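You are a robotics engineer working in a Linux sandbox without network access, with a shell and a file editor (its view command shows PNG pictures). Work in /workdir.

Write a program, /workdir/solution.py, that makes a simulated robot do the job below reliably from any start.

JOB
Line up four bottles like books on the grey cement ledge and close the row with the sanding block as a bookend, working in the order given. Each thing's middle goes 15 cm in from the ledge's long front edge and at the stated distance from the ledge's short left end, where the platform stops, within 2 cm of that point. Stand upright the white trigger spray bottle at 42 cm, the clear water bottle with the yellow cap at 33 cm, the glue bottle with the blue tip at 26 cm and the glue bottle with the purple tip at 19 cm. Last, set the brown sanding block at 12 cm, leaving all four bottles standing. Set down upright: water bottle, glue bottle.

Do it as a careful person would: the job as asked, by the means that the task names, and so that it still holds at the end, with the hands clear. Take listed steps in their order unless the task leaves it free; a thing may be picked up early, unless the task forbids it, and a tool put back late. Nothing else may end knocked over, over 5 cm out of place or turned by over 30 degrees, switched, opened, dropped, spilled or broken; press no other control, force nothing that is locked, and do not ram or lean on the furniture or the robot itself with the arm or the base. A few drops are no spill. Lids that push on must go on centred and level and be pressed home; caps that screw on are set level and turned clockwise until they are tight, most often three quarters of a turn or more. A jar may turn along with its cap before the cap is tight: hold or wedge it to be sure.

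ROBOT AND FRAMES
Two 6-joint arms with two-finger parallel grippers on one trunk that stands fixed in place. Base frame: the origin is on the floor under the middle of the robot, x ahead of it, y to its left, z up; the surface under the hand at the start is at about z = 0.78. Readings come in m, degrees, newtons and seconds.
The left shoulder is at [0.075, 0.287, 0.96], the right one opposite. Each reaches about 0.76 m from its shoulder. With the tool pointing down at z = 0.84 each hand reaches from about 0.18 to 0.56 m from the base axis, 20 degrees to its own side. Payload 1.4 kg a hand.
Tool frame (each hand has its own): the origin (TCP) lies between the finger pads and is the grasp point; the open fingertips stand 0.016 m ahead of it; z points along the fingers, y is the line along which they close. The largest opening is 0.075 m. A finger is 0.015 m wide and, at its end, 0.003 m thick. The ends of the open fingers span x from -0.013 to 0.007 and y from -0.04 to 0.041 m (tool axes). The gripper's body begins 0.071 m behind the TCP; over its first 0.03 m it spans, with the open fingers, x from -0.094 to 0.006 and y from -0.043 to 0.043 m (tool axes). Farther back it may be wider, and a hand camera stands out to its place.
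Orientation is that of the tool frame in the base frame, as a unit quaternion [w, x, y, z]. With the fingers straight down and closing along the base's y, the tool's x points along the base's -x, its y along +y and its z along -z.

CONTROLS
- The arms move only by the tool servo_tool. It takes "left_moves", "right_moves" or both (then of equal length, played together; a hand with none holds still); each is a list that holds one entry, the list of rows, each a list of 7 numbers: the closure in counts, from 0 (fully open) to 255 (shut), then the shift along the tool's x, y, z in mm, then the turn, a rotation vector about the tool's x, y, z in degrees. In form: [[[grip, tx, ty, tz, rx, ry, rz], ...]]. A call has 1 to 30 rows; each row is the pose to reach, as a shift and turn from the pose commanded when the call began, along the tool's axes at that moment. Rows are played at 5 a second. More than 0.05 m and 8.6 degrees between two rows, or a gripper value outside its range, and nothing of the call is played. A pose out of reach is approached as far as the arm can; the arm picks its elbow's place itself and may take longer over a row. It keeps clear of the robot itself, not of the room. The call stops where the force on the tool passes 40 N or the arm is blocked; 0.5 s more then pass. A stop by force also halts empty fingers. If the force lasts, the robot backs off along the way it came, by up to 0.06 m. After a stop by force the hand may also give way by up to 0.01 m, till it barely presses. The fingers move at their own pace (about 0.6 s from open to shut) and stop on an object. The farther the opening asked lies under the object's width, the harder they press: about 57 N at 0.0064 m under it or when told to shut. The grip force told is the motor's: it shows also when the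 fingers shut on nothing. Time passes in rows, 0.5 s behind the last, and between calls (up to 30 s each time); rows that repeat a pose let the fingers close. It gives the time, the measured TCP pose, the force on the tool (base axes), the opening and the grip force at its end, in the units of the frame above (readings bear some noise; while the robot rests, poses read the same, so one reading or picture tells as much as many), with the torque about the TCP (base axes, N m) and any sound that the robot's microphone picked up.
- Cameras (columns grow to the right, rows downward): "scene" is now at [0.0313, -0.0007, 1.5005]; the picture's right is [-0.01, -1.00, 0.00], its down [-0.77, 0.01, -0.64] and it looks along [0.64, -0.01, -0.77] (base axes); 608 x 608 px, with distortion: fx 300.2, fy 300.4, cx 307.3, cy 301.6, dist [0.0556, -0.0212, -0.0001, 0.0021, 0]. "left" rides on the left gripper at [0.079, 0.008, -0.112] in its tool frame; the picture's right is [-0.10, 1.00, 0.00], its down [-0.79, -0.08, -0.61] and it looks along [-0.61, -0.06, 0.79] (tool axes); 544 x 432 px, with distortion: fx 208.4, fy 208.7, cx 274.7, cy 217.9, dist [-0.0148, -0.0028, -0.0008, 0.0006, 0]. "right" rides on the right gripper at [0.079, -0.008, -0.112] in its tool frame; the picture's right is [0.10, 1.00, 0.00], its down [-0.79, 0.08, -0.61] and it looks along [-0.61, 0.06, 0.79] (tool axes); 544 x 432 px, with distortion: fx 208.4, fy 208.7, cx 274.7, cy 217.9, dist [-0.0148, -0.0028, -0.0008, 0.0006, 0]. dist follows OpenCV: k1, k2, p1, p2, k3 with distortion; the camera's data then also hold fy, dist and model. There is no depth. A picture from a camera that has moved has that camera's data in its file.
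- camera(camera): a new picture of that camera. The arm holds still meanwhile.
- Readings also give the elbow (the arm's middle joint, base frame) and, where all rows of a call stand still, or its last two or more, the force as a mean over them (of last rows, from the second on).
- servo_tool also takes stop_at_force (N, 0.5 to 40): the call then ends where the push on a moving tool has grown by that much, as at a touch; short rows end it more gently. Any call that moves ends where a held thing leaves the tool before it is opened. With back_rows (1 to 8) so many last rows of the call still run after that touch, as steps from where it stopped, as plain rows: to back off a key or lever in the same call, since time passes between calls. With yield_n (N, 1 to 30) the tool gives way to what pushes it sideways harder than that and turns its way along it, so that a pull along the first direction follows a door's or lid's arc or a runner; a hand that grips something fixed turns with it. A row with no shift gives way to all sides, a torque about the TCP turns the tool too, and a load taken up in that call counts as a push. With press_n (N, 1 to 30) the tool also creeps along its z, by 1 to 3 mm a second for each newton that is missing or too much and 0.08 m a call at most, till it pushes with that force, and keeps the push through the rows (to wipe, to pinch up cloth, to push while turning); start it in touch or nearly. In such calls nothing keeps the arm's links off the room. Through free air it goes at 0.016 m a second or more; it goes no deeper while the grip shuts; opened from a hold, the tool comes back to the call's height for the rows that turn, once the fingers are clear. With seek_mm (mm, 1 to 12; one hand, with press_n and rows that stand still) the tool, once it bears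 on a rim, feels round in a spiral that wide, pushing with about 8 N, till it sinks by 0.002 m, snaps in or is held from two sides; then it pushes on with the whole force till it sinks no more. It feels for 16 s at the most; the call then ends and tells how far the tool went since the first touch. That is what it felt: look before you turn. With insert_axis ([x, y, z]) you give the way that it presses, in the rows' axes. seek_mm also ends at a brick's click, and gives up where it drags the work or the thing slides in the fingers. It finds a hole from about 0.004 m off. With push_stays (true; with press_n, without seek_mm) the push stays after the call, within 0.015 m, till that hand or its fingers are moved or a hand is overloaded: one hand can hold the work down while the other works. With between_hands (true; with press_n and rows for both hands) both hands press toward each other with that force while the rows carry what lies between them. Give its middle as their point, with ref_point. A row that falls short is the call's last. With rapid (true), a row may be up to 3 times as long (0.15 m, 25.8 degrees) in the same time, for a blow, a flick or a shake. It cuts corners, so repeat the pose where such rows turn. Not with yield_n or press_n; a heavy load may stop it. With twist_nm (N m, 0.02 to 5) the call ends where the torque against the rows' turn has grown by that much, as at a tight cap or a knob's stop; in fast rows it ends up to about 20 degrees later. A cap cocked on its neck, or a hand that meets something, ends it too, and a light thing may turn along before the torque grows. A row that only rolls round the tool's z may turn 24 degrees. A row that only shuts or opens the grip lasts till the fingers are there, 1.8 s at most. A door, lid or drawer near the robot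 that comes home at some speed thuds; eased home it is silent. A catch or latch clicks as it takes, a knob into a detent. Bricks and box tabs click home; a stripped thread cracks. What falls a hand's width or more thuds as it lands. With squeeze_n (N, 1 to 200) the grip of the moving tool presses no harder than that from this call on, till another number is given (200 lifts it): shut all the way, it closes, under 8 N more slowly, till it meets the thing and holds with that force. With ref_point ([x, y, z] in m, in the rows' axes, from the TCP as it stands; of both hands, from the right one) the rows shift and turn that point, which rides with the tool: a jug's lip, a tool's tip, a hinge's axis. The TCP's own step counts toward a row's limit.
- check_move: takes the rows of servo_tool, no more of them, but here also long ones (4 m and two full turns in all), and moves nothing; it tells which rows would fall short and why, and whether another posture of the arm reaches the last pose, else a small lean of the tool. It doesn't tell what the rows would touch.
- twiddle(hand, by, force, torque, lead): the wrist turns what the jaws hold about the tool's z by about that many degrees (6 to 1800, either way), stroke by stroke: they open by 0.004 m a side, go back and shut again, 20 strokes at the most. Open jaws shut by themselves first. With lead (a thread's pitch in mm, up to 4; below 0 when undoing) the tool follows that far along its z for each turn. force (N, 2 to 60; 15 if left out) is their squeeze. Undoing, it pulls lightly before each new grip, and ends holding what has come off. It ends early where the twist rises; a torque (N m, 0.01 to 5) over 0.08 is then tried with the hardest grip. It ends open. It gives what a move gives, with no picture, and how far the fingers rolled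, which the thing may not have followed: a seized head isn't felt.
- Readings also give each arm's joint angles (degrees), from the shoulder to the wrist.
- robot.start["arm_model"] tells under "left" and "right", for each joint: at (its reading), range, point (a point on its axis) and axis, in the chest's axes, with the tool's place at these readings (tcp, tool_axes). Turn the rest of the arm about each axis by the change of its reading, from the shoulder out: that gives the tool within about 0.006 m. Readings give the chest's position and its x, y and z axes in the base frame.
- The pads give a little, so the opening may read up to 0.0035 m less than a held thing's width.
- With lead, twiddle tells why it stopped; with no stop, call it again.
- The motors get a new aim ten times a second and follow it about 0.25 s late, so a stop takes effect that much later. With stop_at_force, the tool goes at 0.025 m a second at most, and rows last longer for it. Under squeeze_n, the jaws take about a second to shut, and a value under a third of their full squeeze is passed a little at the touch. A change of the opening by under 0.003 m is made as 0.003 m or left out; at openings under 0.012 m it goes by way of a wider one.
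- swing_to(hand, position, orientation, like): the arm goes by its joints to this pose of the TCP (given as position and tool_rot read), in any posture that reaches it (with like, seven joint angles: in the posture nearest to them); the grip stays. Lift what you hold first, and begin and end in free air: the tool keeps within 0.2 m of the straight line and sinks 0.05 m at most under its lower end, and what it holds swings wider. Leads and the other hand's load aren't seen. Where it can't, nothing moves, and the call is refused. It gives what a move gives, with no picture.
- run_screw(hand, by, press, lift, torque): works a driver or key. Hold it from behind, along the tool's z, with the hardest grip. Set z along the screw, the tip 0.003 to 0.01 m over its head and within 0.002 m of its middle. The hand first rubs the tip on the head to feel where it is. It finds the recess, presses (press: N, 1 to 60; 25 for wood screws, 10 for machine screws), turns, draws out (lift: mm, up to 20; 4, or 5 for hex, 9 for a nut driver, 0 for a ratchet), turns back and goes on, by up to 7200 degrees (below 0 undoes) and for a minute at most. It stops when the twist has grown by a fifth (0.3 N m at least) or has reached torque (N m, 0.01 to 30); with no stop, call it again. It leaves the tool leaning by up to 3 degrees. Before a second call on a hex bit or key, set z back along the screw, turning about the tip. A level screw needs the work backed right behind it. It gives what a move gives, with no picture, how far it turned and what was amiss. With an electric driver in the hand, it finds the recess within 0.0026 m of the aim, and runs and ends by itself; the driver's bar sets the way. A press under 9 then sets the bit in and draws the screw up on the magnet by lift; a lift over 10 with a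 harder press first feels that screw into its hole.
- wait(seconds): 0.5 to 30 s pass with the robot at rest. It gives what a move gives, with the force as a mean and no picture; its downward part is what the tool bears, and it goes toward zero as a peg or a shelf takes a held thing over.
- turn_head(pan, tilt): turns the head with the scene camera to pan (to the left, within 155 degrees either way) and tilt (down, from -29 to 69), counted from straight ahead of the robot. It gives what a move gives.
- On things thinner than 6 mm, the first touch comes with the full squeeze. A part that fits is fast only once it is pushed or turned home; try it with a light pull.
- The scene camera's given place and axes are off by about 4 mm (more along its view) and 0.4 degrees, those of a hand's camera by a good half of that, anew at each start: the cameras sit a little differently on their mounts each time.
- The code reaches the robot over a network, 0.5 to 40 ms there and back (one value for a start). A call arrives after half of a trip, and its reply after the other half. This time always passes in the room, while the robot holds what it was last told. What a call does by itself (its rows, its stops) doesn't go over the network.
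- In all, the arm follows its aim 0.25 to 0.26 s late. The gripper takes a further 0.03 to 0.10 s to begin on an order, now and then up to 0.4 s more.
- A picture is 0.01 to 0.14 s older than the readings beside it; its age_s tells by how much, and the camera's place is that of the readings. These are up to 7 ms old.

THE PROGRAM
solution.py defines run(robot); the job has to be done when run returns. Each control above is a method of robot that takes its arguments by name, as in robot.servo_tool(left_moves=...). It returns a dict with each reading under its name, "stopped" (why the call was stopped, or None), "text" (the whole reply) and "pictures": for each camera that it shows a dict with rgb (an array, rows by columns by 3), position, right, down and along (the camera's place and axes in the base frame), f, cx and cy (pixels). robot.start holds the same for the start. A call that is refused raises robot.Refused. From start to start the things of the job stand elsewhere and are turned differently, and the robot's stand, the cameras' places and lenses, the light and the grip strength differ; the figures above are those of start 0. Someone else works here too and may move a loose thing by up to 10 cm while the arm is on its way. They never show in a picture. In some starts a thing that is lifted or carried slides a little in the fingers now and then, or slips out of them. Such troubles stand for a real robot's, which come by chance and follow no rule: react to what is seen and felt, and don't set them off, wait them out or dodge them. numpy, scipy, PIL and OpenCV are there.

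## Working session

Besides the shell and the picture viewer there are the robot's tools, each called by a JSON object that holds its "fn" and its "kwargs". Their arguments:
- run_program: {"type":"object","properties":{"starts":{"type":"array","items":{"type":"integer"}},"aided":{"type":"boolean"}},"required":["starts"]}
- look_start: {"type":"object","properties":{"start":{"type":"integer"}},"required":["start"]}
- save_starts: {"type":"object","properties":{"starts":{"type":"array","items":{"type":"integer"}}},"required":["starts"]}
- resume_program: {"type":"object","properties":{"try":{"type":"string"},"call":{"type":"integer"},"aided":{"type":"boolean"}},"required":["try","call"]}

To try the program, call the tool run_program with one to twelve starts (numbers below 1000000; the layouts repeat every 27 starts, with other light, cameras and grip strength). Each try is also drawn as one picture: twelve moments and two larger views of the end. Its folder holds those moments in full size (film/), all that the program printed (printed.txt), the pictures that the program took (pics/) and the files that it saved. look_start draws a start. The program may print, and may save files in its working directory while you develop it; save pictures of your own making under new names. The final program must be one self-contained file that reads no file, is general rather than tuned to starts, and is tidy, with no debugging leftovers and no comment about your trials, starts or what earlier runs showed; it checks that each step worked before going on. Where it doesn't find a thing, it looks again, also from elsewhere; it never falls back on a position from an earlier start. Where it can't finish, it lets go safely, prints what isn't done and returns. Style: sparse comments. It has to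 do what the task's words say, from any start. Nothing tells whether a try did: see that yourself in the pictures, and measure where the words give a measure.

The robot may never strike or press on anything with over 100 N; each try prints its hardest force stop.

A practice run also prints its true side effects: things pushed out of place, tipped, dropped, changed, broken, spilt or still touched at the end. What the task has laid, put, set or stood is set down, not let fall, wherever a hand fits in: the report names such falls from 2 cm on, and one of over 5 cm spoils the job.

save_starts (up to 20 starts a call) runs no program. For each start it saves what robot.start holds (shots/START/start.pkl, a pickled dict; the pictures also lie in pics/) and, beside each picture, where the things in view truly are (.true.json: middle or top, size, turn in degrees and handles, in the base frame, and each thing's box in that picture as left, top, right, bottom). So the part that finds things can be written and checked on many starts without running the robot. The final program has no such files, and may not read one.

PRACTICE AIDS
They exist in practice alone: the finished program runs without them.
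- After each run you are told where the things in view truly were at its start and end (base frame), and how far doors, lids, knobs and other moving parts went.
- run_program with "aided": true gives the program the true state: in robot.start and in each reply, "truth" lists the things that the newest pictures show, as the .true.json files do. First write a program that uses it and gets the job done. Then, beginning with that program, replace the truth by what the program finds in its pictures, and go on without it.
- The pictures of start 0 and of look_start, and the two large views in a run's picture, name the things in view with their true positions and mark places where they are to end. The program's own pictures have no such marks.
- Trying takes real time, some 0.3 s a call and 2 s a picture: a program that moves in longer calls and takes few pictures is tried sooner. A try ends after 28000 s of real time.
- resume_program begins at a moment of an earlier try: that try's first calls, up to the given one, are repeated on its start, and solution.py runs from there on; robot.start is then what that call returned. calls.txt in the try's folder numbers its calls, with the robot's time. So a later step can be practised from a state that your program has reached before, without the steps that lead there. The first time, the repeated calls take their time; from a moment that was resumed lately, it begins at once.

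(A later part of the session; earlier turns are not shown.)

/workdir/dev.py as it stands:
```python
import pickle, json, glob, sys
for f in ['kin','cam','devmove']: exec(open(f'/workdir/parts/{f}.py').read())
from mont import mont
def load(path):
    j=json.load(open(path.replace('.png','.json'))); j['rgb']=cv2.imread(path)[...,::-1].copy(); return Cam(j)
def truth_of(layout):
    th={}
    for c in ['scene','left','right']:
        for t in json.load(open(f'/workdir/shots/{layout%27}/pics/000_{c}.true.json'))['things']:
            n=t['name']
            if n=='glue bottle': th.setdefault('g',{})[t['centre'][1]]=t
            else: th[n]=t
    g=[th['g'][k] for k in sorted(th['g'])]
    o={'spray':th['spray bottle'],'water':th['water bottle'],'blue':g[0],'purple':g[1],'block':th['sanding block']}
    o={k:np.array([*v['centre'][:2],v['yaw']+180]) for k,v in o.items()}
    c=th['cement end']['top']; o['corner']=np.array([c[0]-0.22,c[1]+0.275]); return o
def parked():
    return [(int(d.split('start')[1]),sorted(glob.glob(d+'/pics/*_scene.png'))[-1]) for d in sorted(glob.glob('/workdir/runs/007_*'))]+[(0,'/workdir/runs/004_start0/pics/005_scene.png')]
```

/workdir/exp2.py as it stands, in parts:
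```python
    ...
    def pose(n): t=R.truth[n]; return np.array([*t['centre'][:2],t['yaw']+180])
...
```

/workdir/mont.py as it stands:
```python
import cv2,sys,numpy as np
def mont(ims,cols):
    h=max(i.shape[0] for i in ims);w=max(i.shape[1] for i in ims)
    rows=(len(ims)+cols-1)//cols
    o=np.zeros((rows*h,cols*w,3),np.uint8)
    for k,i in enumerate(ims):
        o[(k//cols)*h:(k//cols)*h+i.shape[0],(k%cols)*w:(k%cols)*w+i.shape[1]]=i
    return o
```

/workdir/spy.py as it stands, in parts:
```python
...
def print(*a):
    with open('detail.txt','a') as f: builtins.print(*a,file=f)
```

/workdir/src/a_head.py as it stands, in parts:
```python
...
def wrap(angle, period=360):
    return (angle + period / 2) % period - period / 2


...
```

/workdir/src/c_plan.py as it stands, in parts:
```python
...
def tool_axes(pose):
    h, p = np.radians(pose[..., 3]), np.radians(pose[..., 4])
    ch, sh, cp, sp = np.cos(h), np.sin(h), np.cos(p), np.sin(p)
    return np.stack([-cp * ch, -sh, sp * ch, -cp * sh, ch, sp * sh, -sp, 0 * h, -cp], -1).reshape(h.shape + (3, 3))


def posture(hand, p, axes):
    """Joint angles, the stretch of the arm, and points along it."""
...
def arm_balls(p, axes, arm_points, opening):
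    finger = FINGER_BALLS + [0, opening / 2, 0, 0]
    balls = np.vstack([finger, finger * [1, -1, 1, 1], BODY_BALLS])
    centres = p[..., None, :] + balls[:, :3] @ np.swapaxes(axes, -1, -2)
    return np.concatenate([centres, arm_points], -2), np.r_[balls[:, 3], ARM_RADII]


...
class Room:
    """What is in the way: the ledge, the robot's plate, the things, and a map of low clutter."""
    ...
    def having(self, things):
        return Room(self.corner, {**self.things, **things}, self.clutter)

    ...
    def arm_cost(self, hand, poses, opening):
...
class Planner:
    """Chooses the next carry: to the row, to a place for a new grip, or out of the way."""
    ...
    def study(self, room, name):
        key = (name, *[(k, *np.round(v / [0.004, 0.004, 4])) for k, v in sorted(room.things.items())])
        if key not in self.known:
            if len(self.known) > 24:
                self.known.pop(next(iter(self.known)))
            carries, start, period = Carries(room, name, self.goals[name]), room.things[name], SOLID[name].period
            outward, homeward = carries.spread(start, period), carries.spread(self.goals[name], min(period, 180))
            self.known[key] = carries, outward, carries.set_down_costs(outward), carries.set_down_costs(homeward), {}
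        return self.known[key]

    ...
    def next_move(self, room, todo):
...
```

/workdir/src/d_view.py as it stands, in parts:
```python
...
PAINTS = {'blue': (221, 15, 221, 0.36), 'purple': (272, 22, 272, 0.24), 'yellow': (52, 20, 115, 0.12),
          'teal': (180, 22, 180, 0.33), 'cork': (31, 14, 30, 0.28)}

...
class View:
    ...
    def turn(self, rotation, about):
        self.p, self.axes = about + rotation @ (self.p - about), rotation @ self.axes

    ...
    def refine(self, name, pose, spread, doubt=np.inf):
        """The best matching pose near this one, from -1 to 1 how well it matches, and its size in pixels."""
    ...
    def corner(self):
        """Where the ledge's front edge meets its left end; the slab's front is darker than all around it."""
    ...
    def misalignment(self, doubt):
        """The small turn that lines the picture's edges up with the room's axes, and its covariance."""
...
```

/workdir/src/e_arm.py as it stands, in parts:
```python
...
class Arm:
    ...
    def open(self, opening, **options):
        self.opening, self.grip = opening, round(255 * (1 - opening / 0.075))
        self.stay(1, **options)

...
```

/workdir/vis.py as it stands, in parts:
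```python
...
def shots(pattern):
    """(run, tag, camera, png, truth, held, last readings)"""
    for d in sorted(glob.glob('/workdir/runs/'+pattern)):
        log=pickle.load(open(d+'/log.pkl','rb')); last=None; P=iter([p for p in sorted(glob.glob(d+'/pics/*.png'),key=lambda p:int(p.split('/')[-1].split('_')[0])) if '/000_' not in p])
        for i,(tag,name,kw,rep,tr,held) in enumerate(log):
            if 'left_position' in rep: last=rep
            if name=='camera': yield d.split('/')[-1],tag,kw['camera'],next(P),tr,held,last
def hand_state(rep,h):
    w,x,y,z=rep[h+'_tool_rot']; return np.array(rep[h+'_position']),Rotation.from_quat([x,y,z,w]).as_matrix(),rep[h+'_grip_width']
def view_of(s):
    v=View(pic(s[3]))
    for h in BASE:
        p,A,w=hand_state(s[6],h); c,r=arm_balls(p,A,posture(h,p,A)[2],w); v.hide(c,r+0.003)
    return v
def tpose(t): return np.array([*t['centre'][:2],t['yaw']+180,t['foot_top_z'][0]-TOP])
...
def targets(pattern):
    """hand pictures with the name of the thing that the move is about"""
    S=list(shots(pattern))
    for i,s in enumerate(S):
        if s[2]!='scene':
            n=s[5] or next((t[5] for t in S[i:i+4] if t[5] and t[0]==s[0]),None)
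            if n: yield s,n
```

View /workdir/v/a.png

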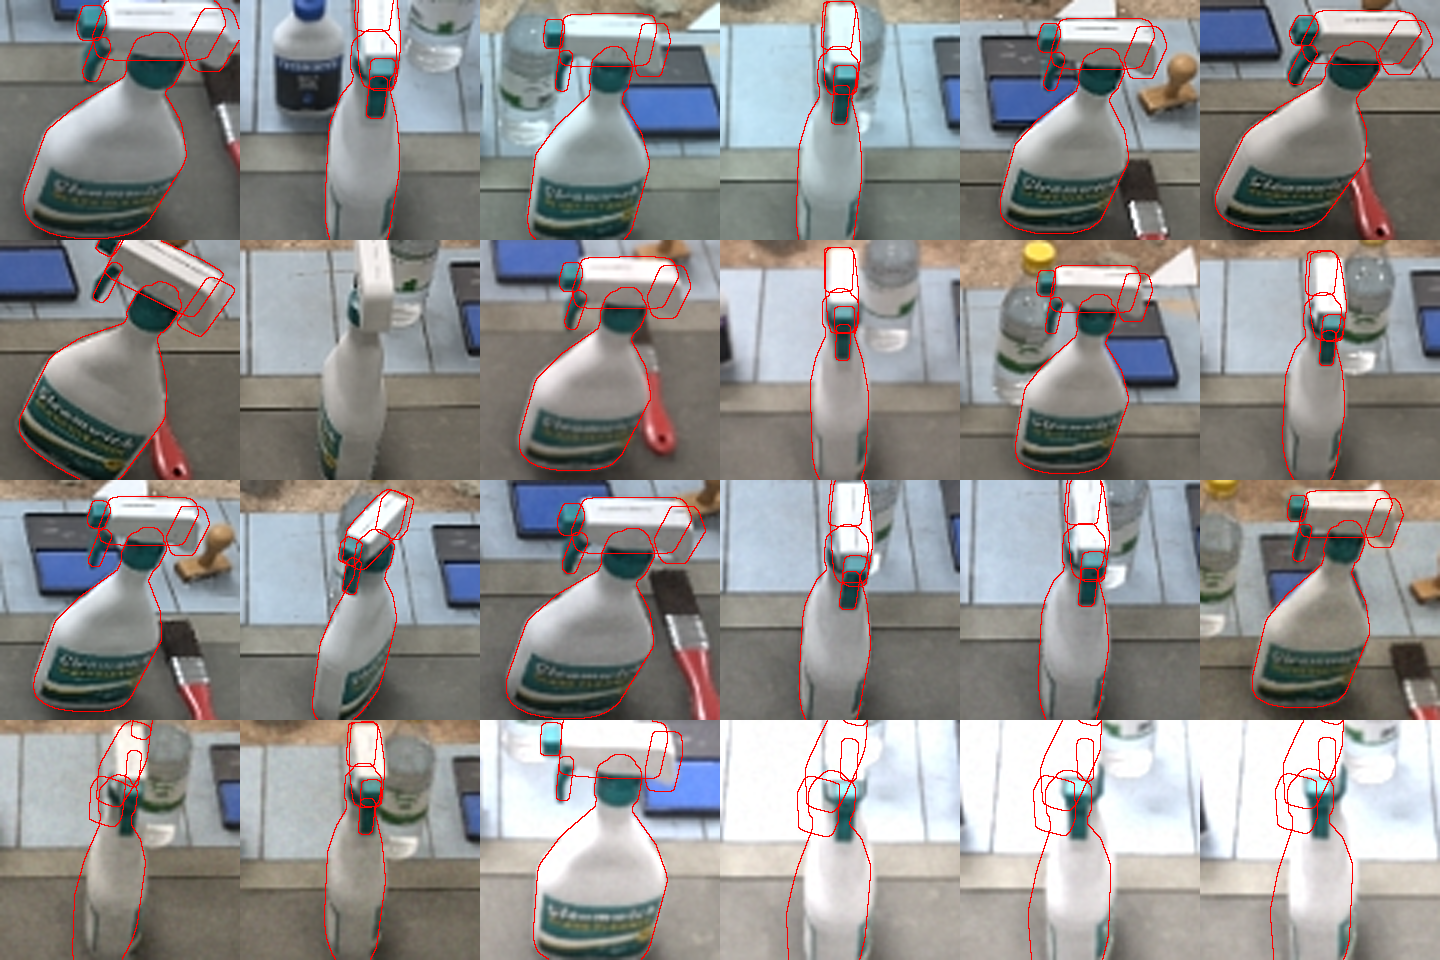

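```bash
cd /workdir; sed -i "s/'teal': (180, 22, 180, 0.33)/'teal': (180, 20, 180, 0.24)/" src/d_view.py
cat > t22.py <<'E'
from vis import *
E={0:[],1:[]}; done=set(); n='spray'; W=dict(SOLID[n].patches); rg=np.random.default_rng(1)
for s in shots('0[01][09]_*'):
    if s[1]!='survey': continue
    T=tpose(s[4][n]); key=(s[0],n,*T[:3].round(2))
    if key in done or abs(T[2]-90)<5: continue
    done.add(key)
    v=view_of(s); t,C=v.misalignment(0.5); v.turn(Rotation.from_rotvec(t).as_matrix(),v.p); c=v.corner()[0]
    b=v.refine('purple',tpose(s[4]['purple']),[.004,.004,0,0])[0]-tpose(s[4]['purple'])
    out=f"{s[0]} {T[2]:4.0f}"
    for w in (0,1):
        SOLID[n].patches={k:p for k,p in W.items() if w or k=='teal'}
        for rep in range(2):
            p,q,sz=v.refine(n,T+rg.normal(size=4)*[.007,.007,3,0],[.005,.005,3,0],np.array([.02,.02,2,1])); e=np.r_[(p-T-b)[:2]*1000,p[2]-T[2],q]; E[w].append(e); out+=f" | {e[0]:4.0f}{e[1]:4.0f}{e[2]:4.0f} {q:5.2f}"
    print(out)
for w in E: print(np.median(E[w],0).round(1),np.std(E[w],0).round(1))
E
python t22.py
sed -i 's/min(period, 180)/period/g' src/c_plan.py
cat > t7.py <<'E'
import time,sys
from dev import truth_of
for f in ['a_head','b_shapes','c_plan']: exec(open(f'src/{f}.py').read())
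YAW={'spray':180,'water':0,'blue':0,'purple':0,'block':90}
def goal(c,n): return np.array([c[0]+ROW_DEPTH,c[1]-ROW[n]+{'block':.005,'purple':-.004}.get(n,0),YAW[n]])
def desc(m,c,fin): return 'NONE' if m is None else f"{m.name[:3] if not fin else m.name[:3].upper()} {m.hand[0]}{m.hold.pitch} {m.path[0,2]:.0f}>{m.path[-1,2]:.0f} c{m.cost:.0f}"+('' if fin else f" ({(m.path[-1,0]-c[0])*100:.0f},{(c[1]-m.path[-1,1])*100:.0f})")
def sim(t,c):
    room=Room(c,t); out=[]; P=Planner({n:goal(c,n) for n in ROW}); todo=list(ROW)
    for k in range(14):
        m=P.next_move(room,todo)
        if m is None: out.append('STUCK '+todo[0]); break
        fin=m.name==todo[0] and np.linalg.norm(m.path[-1,:2]-P.goals[m.name][:2])<1e-4 and abs(wrap(m.path[-1,2]-m.turn-YAW[m.name],SOLID[m.name].period))<1
        out.append(desc(m,c,fin))
        room=room.having({m.name:P.goals[m.name] if fin else m.path[-1]-[0,0,m.turn]})
        if fin: todo.pop(0)
        if not todo: break
    return out
if __name__=='__main__':
  for l in eval(sys.argv[1]):
    t=truth_of(l); c=t.pop('corner'); t0=time.time()
    print(l,' | '.join(sim(t,c)),f'{time.time()-t0:.0f}s',flush=True)
E
(python t7.py "range(0,14)" > o1 &  python t7.py "range(14,27)" > o2; wait); cat o1 o2 | cut -c1-260
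```

```text
009_start27  179 |    2  -0  -1  0.59 |    2  -1  -1  0.58 |    2   1   0  0.25 |    2   0  -1  0.25
009_start32  178 |    3   0  -2  0.57 |    4   1   0  0.61 |    2   2  -1  0.23 |    2   3   3  0.21
010_start30   48 |   -4  -4   1  0.65 |   -4  -4   1  0.65 |   -5  -5   1  0.52 |   -6  -4   0  0.52
010_start30    0 |   -4  -1  -1 -0.20 |   -4  -1  -0 -0.26 |   -4  -0  -3 -0.01 |   -5   1  -3 -0.01
010_start33  179 |    1  -1  -0  0.54 |    2  -1   1  0.57 |    2  -1   0  0.22 |    1  -0  -0  0.22
010_start35  179 |    4  -0  -5  0.47 |    4   1  -3  0.49 |    4   4   2  0.16 |    4   4   2  0.16
010_start40  145 |    0  -1  -2  0.73 |    2  -0   0  0.76 |   -0   0  -2  0.58 |   -0   0  -1  0.58
010_start42  179 |    2  -2  -1  0.52 |    2  -2  -2  0.51 |    2  -3  -4  0.18 |    1  -2  -2  0.20
010_start42  179 |    2  -3  -2  0.40 |    3  -3  -1  0.40 |    2   0   1  0.16 |    2   1   1  0.17
010_start47  179 |    1  -5  -2  0.52 |    1  -2   1  0.48 |    0  -2  -0  0.18 |   -0  -2  -4  0.18
010_start47  180 |    1  -2  -2  0.57 |    2   0   2  0.50 |    0  -1  -1  0.21 |    0  -2  -4  0.20
010_start50  179 |    1   1   0  0.39 |    1  -1  -2  0.35 |    1   1  -2  0.27 |    1   2   0  0.28
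010_start50  177 |   -0  -0  -1  0.37 |    1   1   1  0.38 |   -0   3  -1  0.30 |   -0   2  -2  0.29
010_start50  176 |    1   1   2  0.40 |    1   1   0  0.40 |    1   2   0  0.32 |    1   2   1  0.32
010_start50  178 |    2  -0  -3  0.40 |    1   2   0  0.39 |    1   3   1  0.30 |    1   4  -1  0.32
[ 1.4 -0.7 -0.5  0.5] [2.2 1.7 1.6 0.2]
[ 0.9  0.6 -0.5  0.2] [2.4 2.3 1.6 0.1]
0 SPR l62 -90>0 c2 | WAT r65 0>-15 c5 | blu l50 -60>-75 c3 (18,23) | BLU l35 -15>-90 c1 | pur l50 -30>-75 c1 (24,22) | PUR l35 -30>-75 c1 | BLO l40 -90>-90 c7 12s
1 blo l40 -90>-60 c3 (24,7) | SPR r82 -15>75 c2 | WAT r65 45>-15 c7 | blu l50 -60>-75 c2 (18,23) | BLU l50 -15>-90 c1 | PUR l35 -30>60 c5 | BLO l28 -60>-90 c3 16s
2 blo l40 -90>-75 c2 (12,7) | pur l65 -30>-60 c1 (30,19) | SPR r82 -15>75 c2 | WAT r65 30>-15 c5 | blu l65 -60>-75 c1 (18,23) | BLU l50 -15>-90 c1 | PUR l50 -15>-75 c1 | BLO l40 -75>-90 c2 16s
3 blo l40 -90>-90 c2 (15,7) | blu r65 -15>75 c2 (15,23) | spr r82 -15>30 c1 (9,62) | SPR r50 -45>0 c1 | WAT r65 15>-15 c5 | BLU l50 -90>-90 c0 | pur l65 -45>-75 c1 (24,19) | PUR l50 -15>-75 c1 | BLO l40 -90>-90 c2 23s
4 blu l65 -15>-75 c2 (21,17) | SPR r82 -15>75 c2 | WAT l78 -60>-60 c4 | BLU l35 -60>-90 c1 | pur l50 -30>-75 c1 (24,22) | PUR l35 -30>-75 c1 | BLO l40 -90>-90 c9 11s
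5 blu l78 -30>-60 c3 (15,23) | SPR r82 -15>75 c2 | WAT r78 45>-15 c5 | BLU l50 -15>-75 c2 | pur l65 -45>-60 c1 (18,16) | PUR l50 0>-75 c1 | BLO l40 -90>-90 c7 8s
6 blu l78 -15>-45 c1 (21,20) | blo l40 -90>-75 c3 (9,7) | SPR r82 -15>75 c2 | WAT r78 30>-15 c6 | BLU l50 -15>-75 c2 | pur l65 -45>-60 c1 (18,16) | PUR l65 0>-75 c1 | BLO l15 -75>-90 c5 17s
7 blo l40 -90>-75 c2 (12,7) | pur l65 -30>-60 c1 (30,19) | SPR r82 -15>75 c2 | WAT r65 45>-15 c5 | blu l65 -60>-75 c1 (18,23) | BLU l50 -15>-90 c1 | PUR l50 -15>-75 c1 | BLO l40 -75>-90 c2 20s
8 blu l65 -15>-75 c1 (18,23) | SPR r82 -15>75 c2 | WAT r65 45>-15 c5 | BLU l65 -60>-90 c1 | pur l50 -30>-60 c1 (24,19) | PUR l50 -15>-75 c1 | BLO l40 -90>-90 c10 11s
9 blo l40 -90>-75 c3 (12,7) | blu l65 -30>-75 c1 (15,23) | SPR r82 -15>75 c2 | WAT r65 60>-15 c6 | BLU l50 -45>-90 c1 | pur l65 -60>-60 c0 (21,19) | PUR l35 15>-75 c1 | BLO l40 -75>-90 c2 20s
10 pur l65 -30>-60 c1 (30,19) | SPR r82 -15>75 c2 | WAT r65 45>-15 c5 | blu l65 -60>-75 c1 (18,23) | BLU l50 -15>-90 c1 | PUR l50 -15>-75 c1 | BLO l40 -90>-90 c3 8s
11 SPR r82 -15>75 c2 | WAT r65 45>-15 c6 | blu l50 -60>-75 c3 (18,23) | BLU l35 -15>-90 c1 | pur l50 -30>-75 c1 (24,22) | PUR l35 -30>-75 c1 | BLO l40 -90>-90 c9 15s
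12 SPR l62 -90>0 c1 | WAT r65 15>-15 c7 | blu l50 -60>-75 c2 (18,23) | BLU l50 -15>-90 c1 | PUR l35 -30>60 c5 | BLO l28 -90>-90 c4 10s
13 blu r78 -15>75 c5 (15,23) | spr r82 -15>45 c1 (15,44) | SPR r62 -30>0 c0 | WAT r78 45>-15 c6 | BLU l50 -75>-75 c1 | pur l78 -45>-60 c1 (18,16) | PUR l50 0>-75 c1 | BLO l40 -90>-90 c6 14s
14 blo l40 -90>-75 c2 (12,7) | pur l65 -30>-60 c1 (30,19) | SPR r82 -15>75 c2 | WAT r65 60>-15 c6 | blu l65 -60>-75 c1 (18,23) | BLU l50 -15>-90 c1 | PUR l50 -15>-75 c1 | BLO l40 -75>-90 c2 19s
15 blu l50 -45>-75 c1 (21,17) | SPR r82 -15>75 c2 | WAT l78 -60>-60 c4 | BLU l35 -30>-90 c1 | pur l50 -30>-75 c1 (24,22) | PUR l35 -30>-75 c1 | BLO l40 -90>-90 c8 11s
16 pur l65 -30>-60 c1 (30,19) | SPR l62 -90>0 c1 | WAT r65 60>-15 c6 | blu l65 -60>-75 c1 (18,23) | BLU l50 -15>-90 c1 | PUR l50 -15>-75 c1 | BLO l40 -90>-90 c3 8s
17 blo l40 -90>-75 c2 (12,7) | blu l65 -30>-75 c1 (15,23) | SPR r82 -15>75 c2 | WAT r65 45>-15 c5 | BLU l50 -45>-90 c1 | pur l65 -60>-60 c0 (21,19) | PUR l35 15>-75 c1 | BLO l40 -75>-90 c2 21s
18 blu l65 -30>-75 c1 (15,23) | SPR r82 -15>75 c2 | WAT r65 60>-15 c6 | BLU l50 -45>-90 c1 | pur l65 -60>-60 c0 (21,19) | PUR l35 15>-75 c1 | BLO l40 -90>-90 c4 13s
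19 blo l40 -90>-75 c2 (12,7) | pur l65 -30>-60 c1 (30,19) | SPR r82 -15>75 c2 | WAT r65 30>-15 c5 | blu l65 -60>-75 c1 (18,23) | BLU l50 -15>-90 c1 | PUR l50 -15>-75 c1 | BLO l40 -75>-90 c2 19s
20 blu l78 -15>-60 c1 (15,23) | blo l40 -90>-75 c4 (9,7) | SPR r82 -15>75 c2 | WAT r78 45>-15 c5 | BLU l50 -30>-75 c1 | pur l65 -45>-60 c1 (18,16) | PUR l50 0>-75 c1 | BLO l28 -75>-90 c3 13s
21 blu l65 -15>-75 c2 (15,23) | SPR r82 -15>75 c2 | WAT r65 60>-15 c5 | BLU l50 -60>-90 c1 | pur l50 -30>-60 c1 (24,19) | PUR l50 -15>-75 c1 | BLO l40 -90>-90 c3 14s
22 blo l40 -90>-75 c2 (9,7) | blu l65 -30>-60 c1 (21,20) | SPR r82 -15>75 c2 | WAT l78 -45>-45 c5 | BLU l50 -15>-75 c2 | pur l65 -45>-60 c0 (24,22) | PUR l35 0>-75 c1 | BLO l28 -75>-90 c2 18s
23 blo l40 -90>-75 c2 (9,7) | blu l65 -30>-60 c1 (21,17) | SPR r82 -15>75 c1 | wat r78 15>45 c2 (33,40) | WAT l78 -45>-45 c1 | BLU l50 -15>-75 c2 | pur l65 -45>-60 c0 (24,22) | PUR l35 0>-75 c1 | BLO l28 -75>-90 c2 20s
24 blo l40 -90>-75 c2 (12,7) | blu l65 -15>-75 c1 (15,23) | SPR r82 -15>75 c2 | WAT r65 30>-15 c5 | BLU l50 -60>-90 c1 | pur l65 -60>-60 c0 (21,19) | PUR l35 15>-75 c1 | BLO l40 -75>-90 c2 20s
25 blo l40 -90>-90 c2 (15,7) | blu l78 -15>-60 c1 (15,23) | spr r82 -15>45 c0 (12,50) | SPR r50 -30>0 c1 | WAT r65 30>-15 c5 | BLU l50 -45>-90 c1 | pur l65 -45>-75 c1 (24,19) | PUR l50 -15>-75 c1 | BLO l40 -90>-90 c2 22s
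26 blu l65 -30>-45 c1 (21,17) | SPR r82 -15>75 c2 | wat r78 60>60 c0 (30,44) | WAT l78 -60>-60 c2 | BLU l50 0>-75 c2 | pur l65 -45>-60 c0 (24,22) | PUR l35 0>-75 c1 | BLO l28 -90>-90 c9 14s
```

```bash
cd /workdir; cat > t23.py <<'E'
from vis import *
from dev import truth_of
for L in range(27):
    s=pickle.load(open(f'shots/{L}/start.pkl','rb')); t=truth_of(L); c=t.pop('corner'); room=Room(c,t); out=f"{L:2d} {c.round(2)}"
    for h in BASE:
        p,A,w=hand_state(s,h); pose=np.r_[p,np.degrees([np.arctan2(-A[0,1],A[1,1]),np.arctan2(-A[2,0],-A[2,2])])]
        up=np.r_[pose[:2],1.13,pose[3],30]; path=np.vstack([np.linspace(pose,up,10),np.linspace(up,PARK[h],10)]); ax=tool_axes(path); q,st,arm=posture(h,path[:,:3],ax)
        gap=room.gap(*arm_balls(path[:,:3],ax,arm,.075)); out+=f" | {pose.round(2)} gap {gap[0]:.3f} {gap.min():.3f} slack {np.minimum(q-JOINT_LOW,JOINT_HIGH-q).min():.0f} {st.max():.2f}"
    if L%2==0 or 'gap 0.0[0-3]' in out: print(out.replace('  ',' ').replace('  ',' '))
print({k:(v if k!='rgb' else 0) for k,v in s['pictures']['left'].items()})
room=Room(c,{})
for h,sg in(('left',1),('right',-1)):
    for P in ([.33,sg*.25,1.15,-sg*30,25],[.36,sg*.3,1.15,-sg*45,25],[.42,sg*.3,1.15,-sg*60,25]): print(h,P,room.arm_cost(h,np.array([P]),.075).round(1))
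E
python t23.py | cut -c1-330; grep -h -i "out of reach" -r runs/010*/calls.txt | head -3 | cut -c1-400; python - <<'E'
import pickle,glob
seen=set()
for f in glob.glob('/workdir/runs/0[01]*/log.pkl'):
    try: L=pickle.load(open(f,'rb'))
    except Exception: continue
    for e in L:
        if len(e)<6 or not isinstance(e[3],dict): continue
        r=e[3]
        for k in r:
            if k not in seen and 'reach' in k: seen.add(k); print(f[14:26],e[0],k,r[k])
        if r.get('stopped') and r['stopped'][:40] not in seen: seen.add(r['stopped'][:40]); print(f[14:26],e[0],r['stopped'])
E
```

```text
 0 [0.29 0.36] | [ 0.25 0.11 1.03 -0.11 0.34] gap 0.058 0.058 slack -3 0.45 | [ 0.27 -0.44 1.02 -0.11 -0.23] gap 0.058 0.058 slack 1 0.44
 2 [0.34 0.36] | [ 0.29 0.17 1.03 -0.11 0.23] gap 0.058 0.058 slack 2 0.44 | [ 0.27 -0.45 1.02 -0.34 -0.23] gap 0.058 0.058 slack 1 0.44
 4 [0.29 0.36] | [ 0.26 0.1 1.03 -0.23 0.46] gap 0.058 0.058 slack -3 0.46 | [ 0.27 -0.46 1.02 0. -0.11] gap 0.058 0.058 slack 0 0.44
 6 [0.39 0.4 ] | [ 0.25 0.12 1.03 -0.11 0.46] gap 0.058 0.058 slack -3 0.45 | [ 0.31 -0.3 0.88 0.34 0.23] gap 0.024 0.024 slack 7 0.43
 8 [0.34 0.36] | [ 0.25 0.1 1.03 0. -0.23] gap 0.058 0.058 slack -3 0.45 | [ 0.27 -0.44 1.02 -0.34 0. ] gap 0.058 0.058 slack 1 0.44
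10 [0.34 0.36] | [ 0.3 0.15 1.03 -0.11 -0.11] gap 0.058 0.058 slack 1 0.45 | [ 0.28 -0.44 1.02 -0.23 0. ] gap 0.058 0.058 slack 1 0.44
12 [0.29 0.4 ] | [ 0.29 0.16 1.03 -0. 0.34] gap 0.058 0.058 slack 2 0.44 | [ 0.4 -0.3 0.88 0.34 0.46] gap 0.056 0.053 slack 9 0.47
14 [0.34 0.36] | [0.29 0.17 1.03 0. 0.46] gap 0.058 0.058 slack 2 0.44 | [ 0.4 -0.3 0.88 0.23 0.23] gap 0.044 0.041 slack 9 0.46
16 [0.34 0.36] | [ 0.29 0.16 1.03 -0.23 0.23] gap 0.058 0.058 slack 1 0.44 | [ 0.28 -0.44 1.02 -0.12 0.12] gap 0.058 0.058 slack 2 0.44
18 [0.34 0.36] | [ 0.28 0.17 1.03 -0.12 0.12] gap 0.058 0.058 slack 2 0.44 | [ 0.27 -0.45 1.02 -0.23 0.12] gap 0.058 0.058 slack 1 0.44
20 [0.39 0.36] | [0.28 0.18 1.03 0. 0.23] gap 0.058 0.058 slack 2 0.44 | [ 0.27 -0.45 1.03 -0. 0.23] gap 0.058 0.058 slack 1 0.44
22 [0.34 0.4 ] | [ 0.29 0.16 1.03 -0.11 0. ] gap 0.058 0.058 slack 1 0.44 | [ 0.4 -0.3 0.88 -0. 0.34] gap 0.040 0.036 slack 9 0.46
24 [0.34 0.36] | [ 0.29 0.17 1.03 -0.11 0.34] gap 0.058 0.058 slack 2 0.44 | [ 0.27 -0.45 1.02 -0.11 -0.11] gap 0.058 0.058 slack 1 0.44
26 [0.34 0.4 ] | [ 0.28 0.18 1.03 -0. 0.34] gap 0.058 0.058 slack 2 0.43 | [ 0.4 -0.3 0.88 0.46 -0. ] gap 0.041 0.038 slack 9 0.46
{'position': array([0.1997, 0.1905, 1.1379]), 'right': array([ 0.0968,  0.9952, -0.0102]), 'down': array([ 0.784 , -0.07  ,  0.6168]), 'along': array([ 0.6132, -0.0677, -0.7871]), 'f': 208.4, 'cx': 274.7, 'cy': 217.9, 'fy': 208.7, 'dist': array([-0.0148, -0.0028, -0.0008,  0.0006,  0.    ]), 'model': 'radial', 'age_s': 0.114, 'r
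left [0.33, 0.25, 1.15, -30, 25] [162.3]
left [0.36, 0.3, 1.15, -45, 25] [311.4]
left [0.42, 0.3, 1.15, -60, 25] [737.3]
right [0.33, -0.25, 1.15, 30, 25] [162.3]
right [0.36, -0.3, 1.15, 45, 25] [311.4]
right [0.42, -0.3, 1.15, 60, 25] [737.3]
010_start40/ open right hand out of reach, approached as far as the arm can row 1 (row 1: the arm can't take that pose from this posture; short by 0.0 m and 3.0 degrees)
010_start40/ lift stopped in row 3 (left hand): the held thing left the tool; the commanded pose is now the measured one
010_start28/ carry stopped in row 12 (left hand): the force on the tool passed its limit at 101 N (the readings are from after the stop); the commanded pose is now the measured one
```

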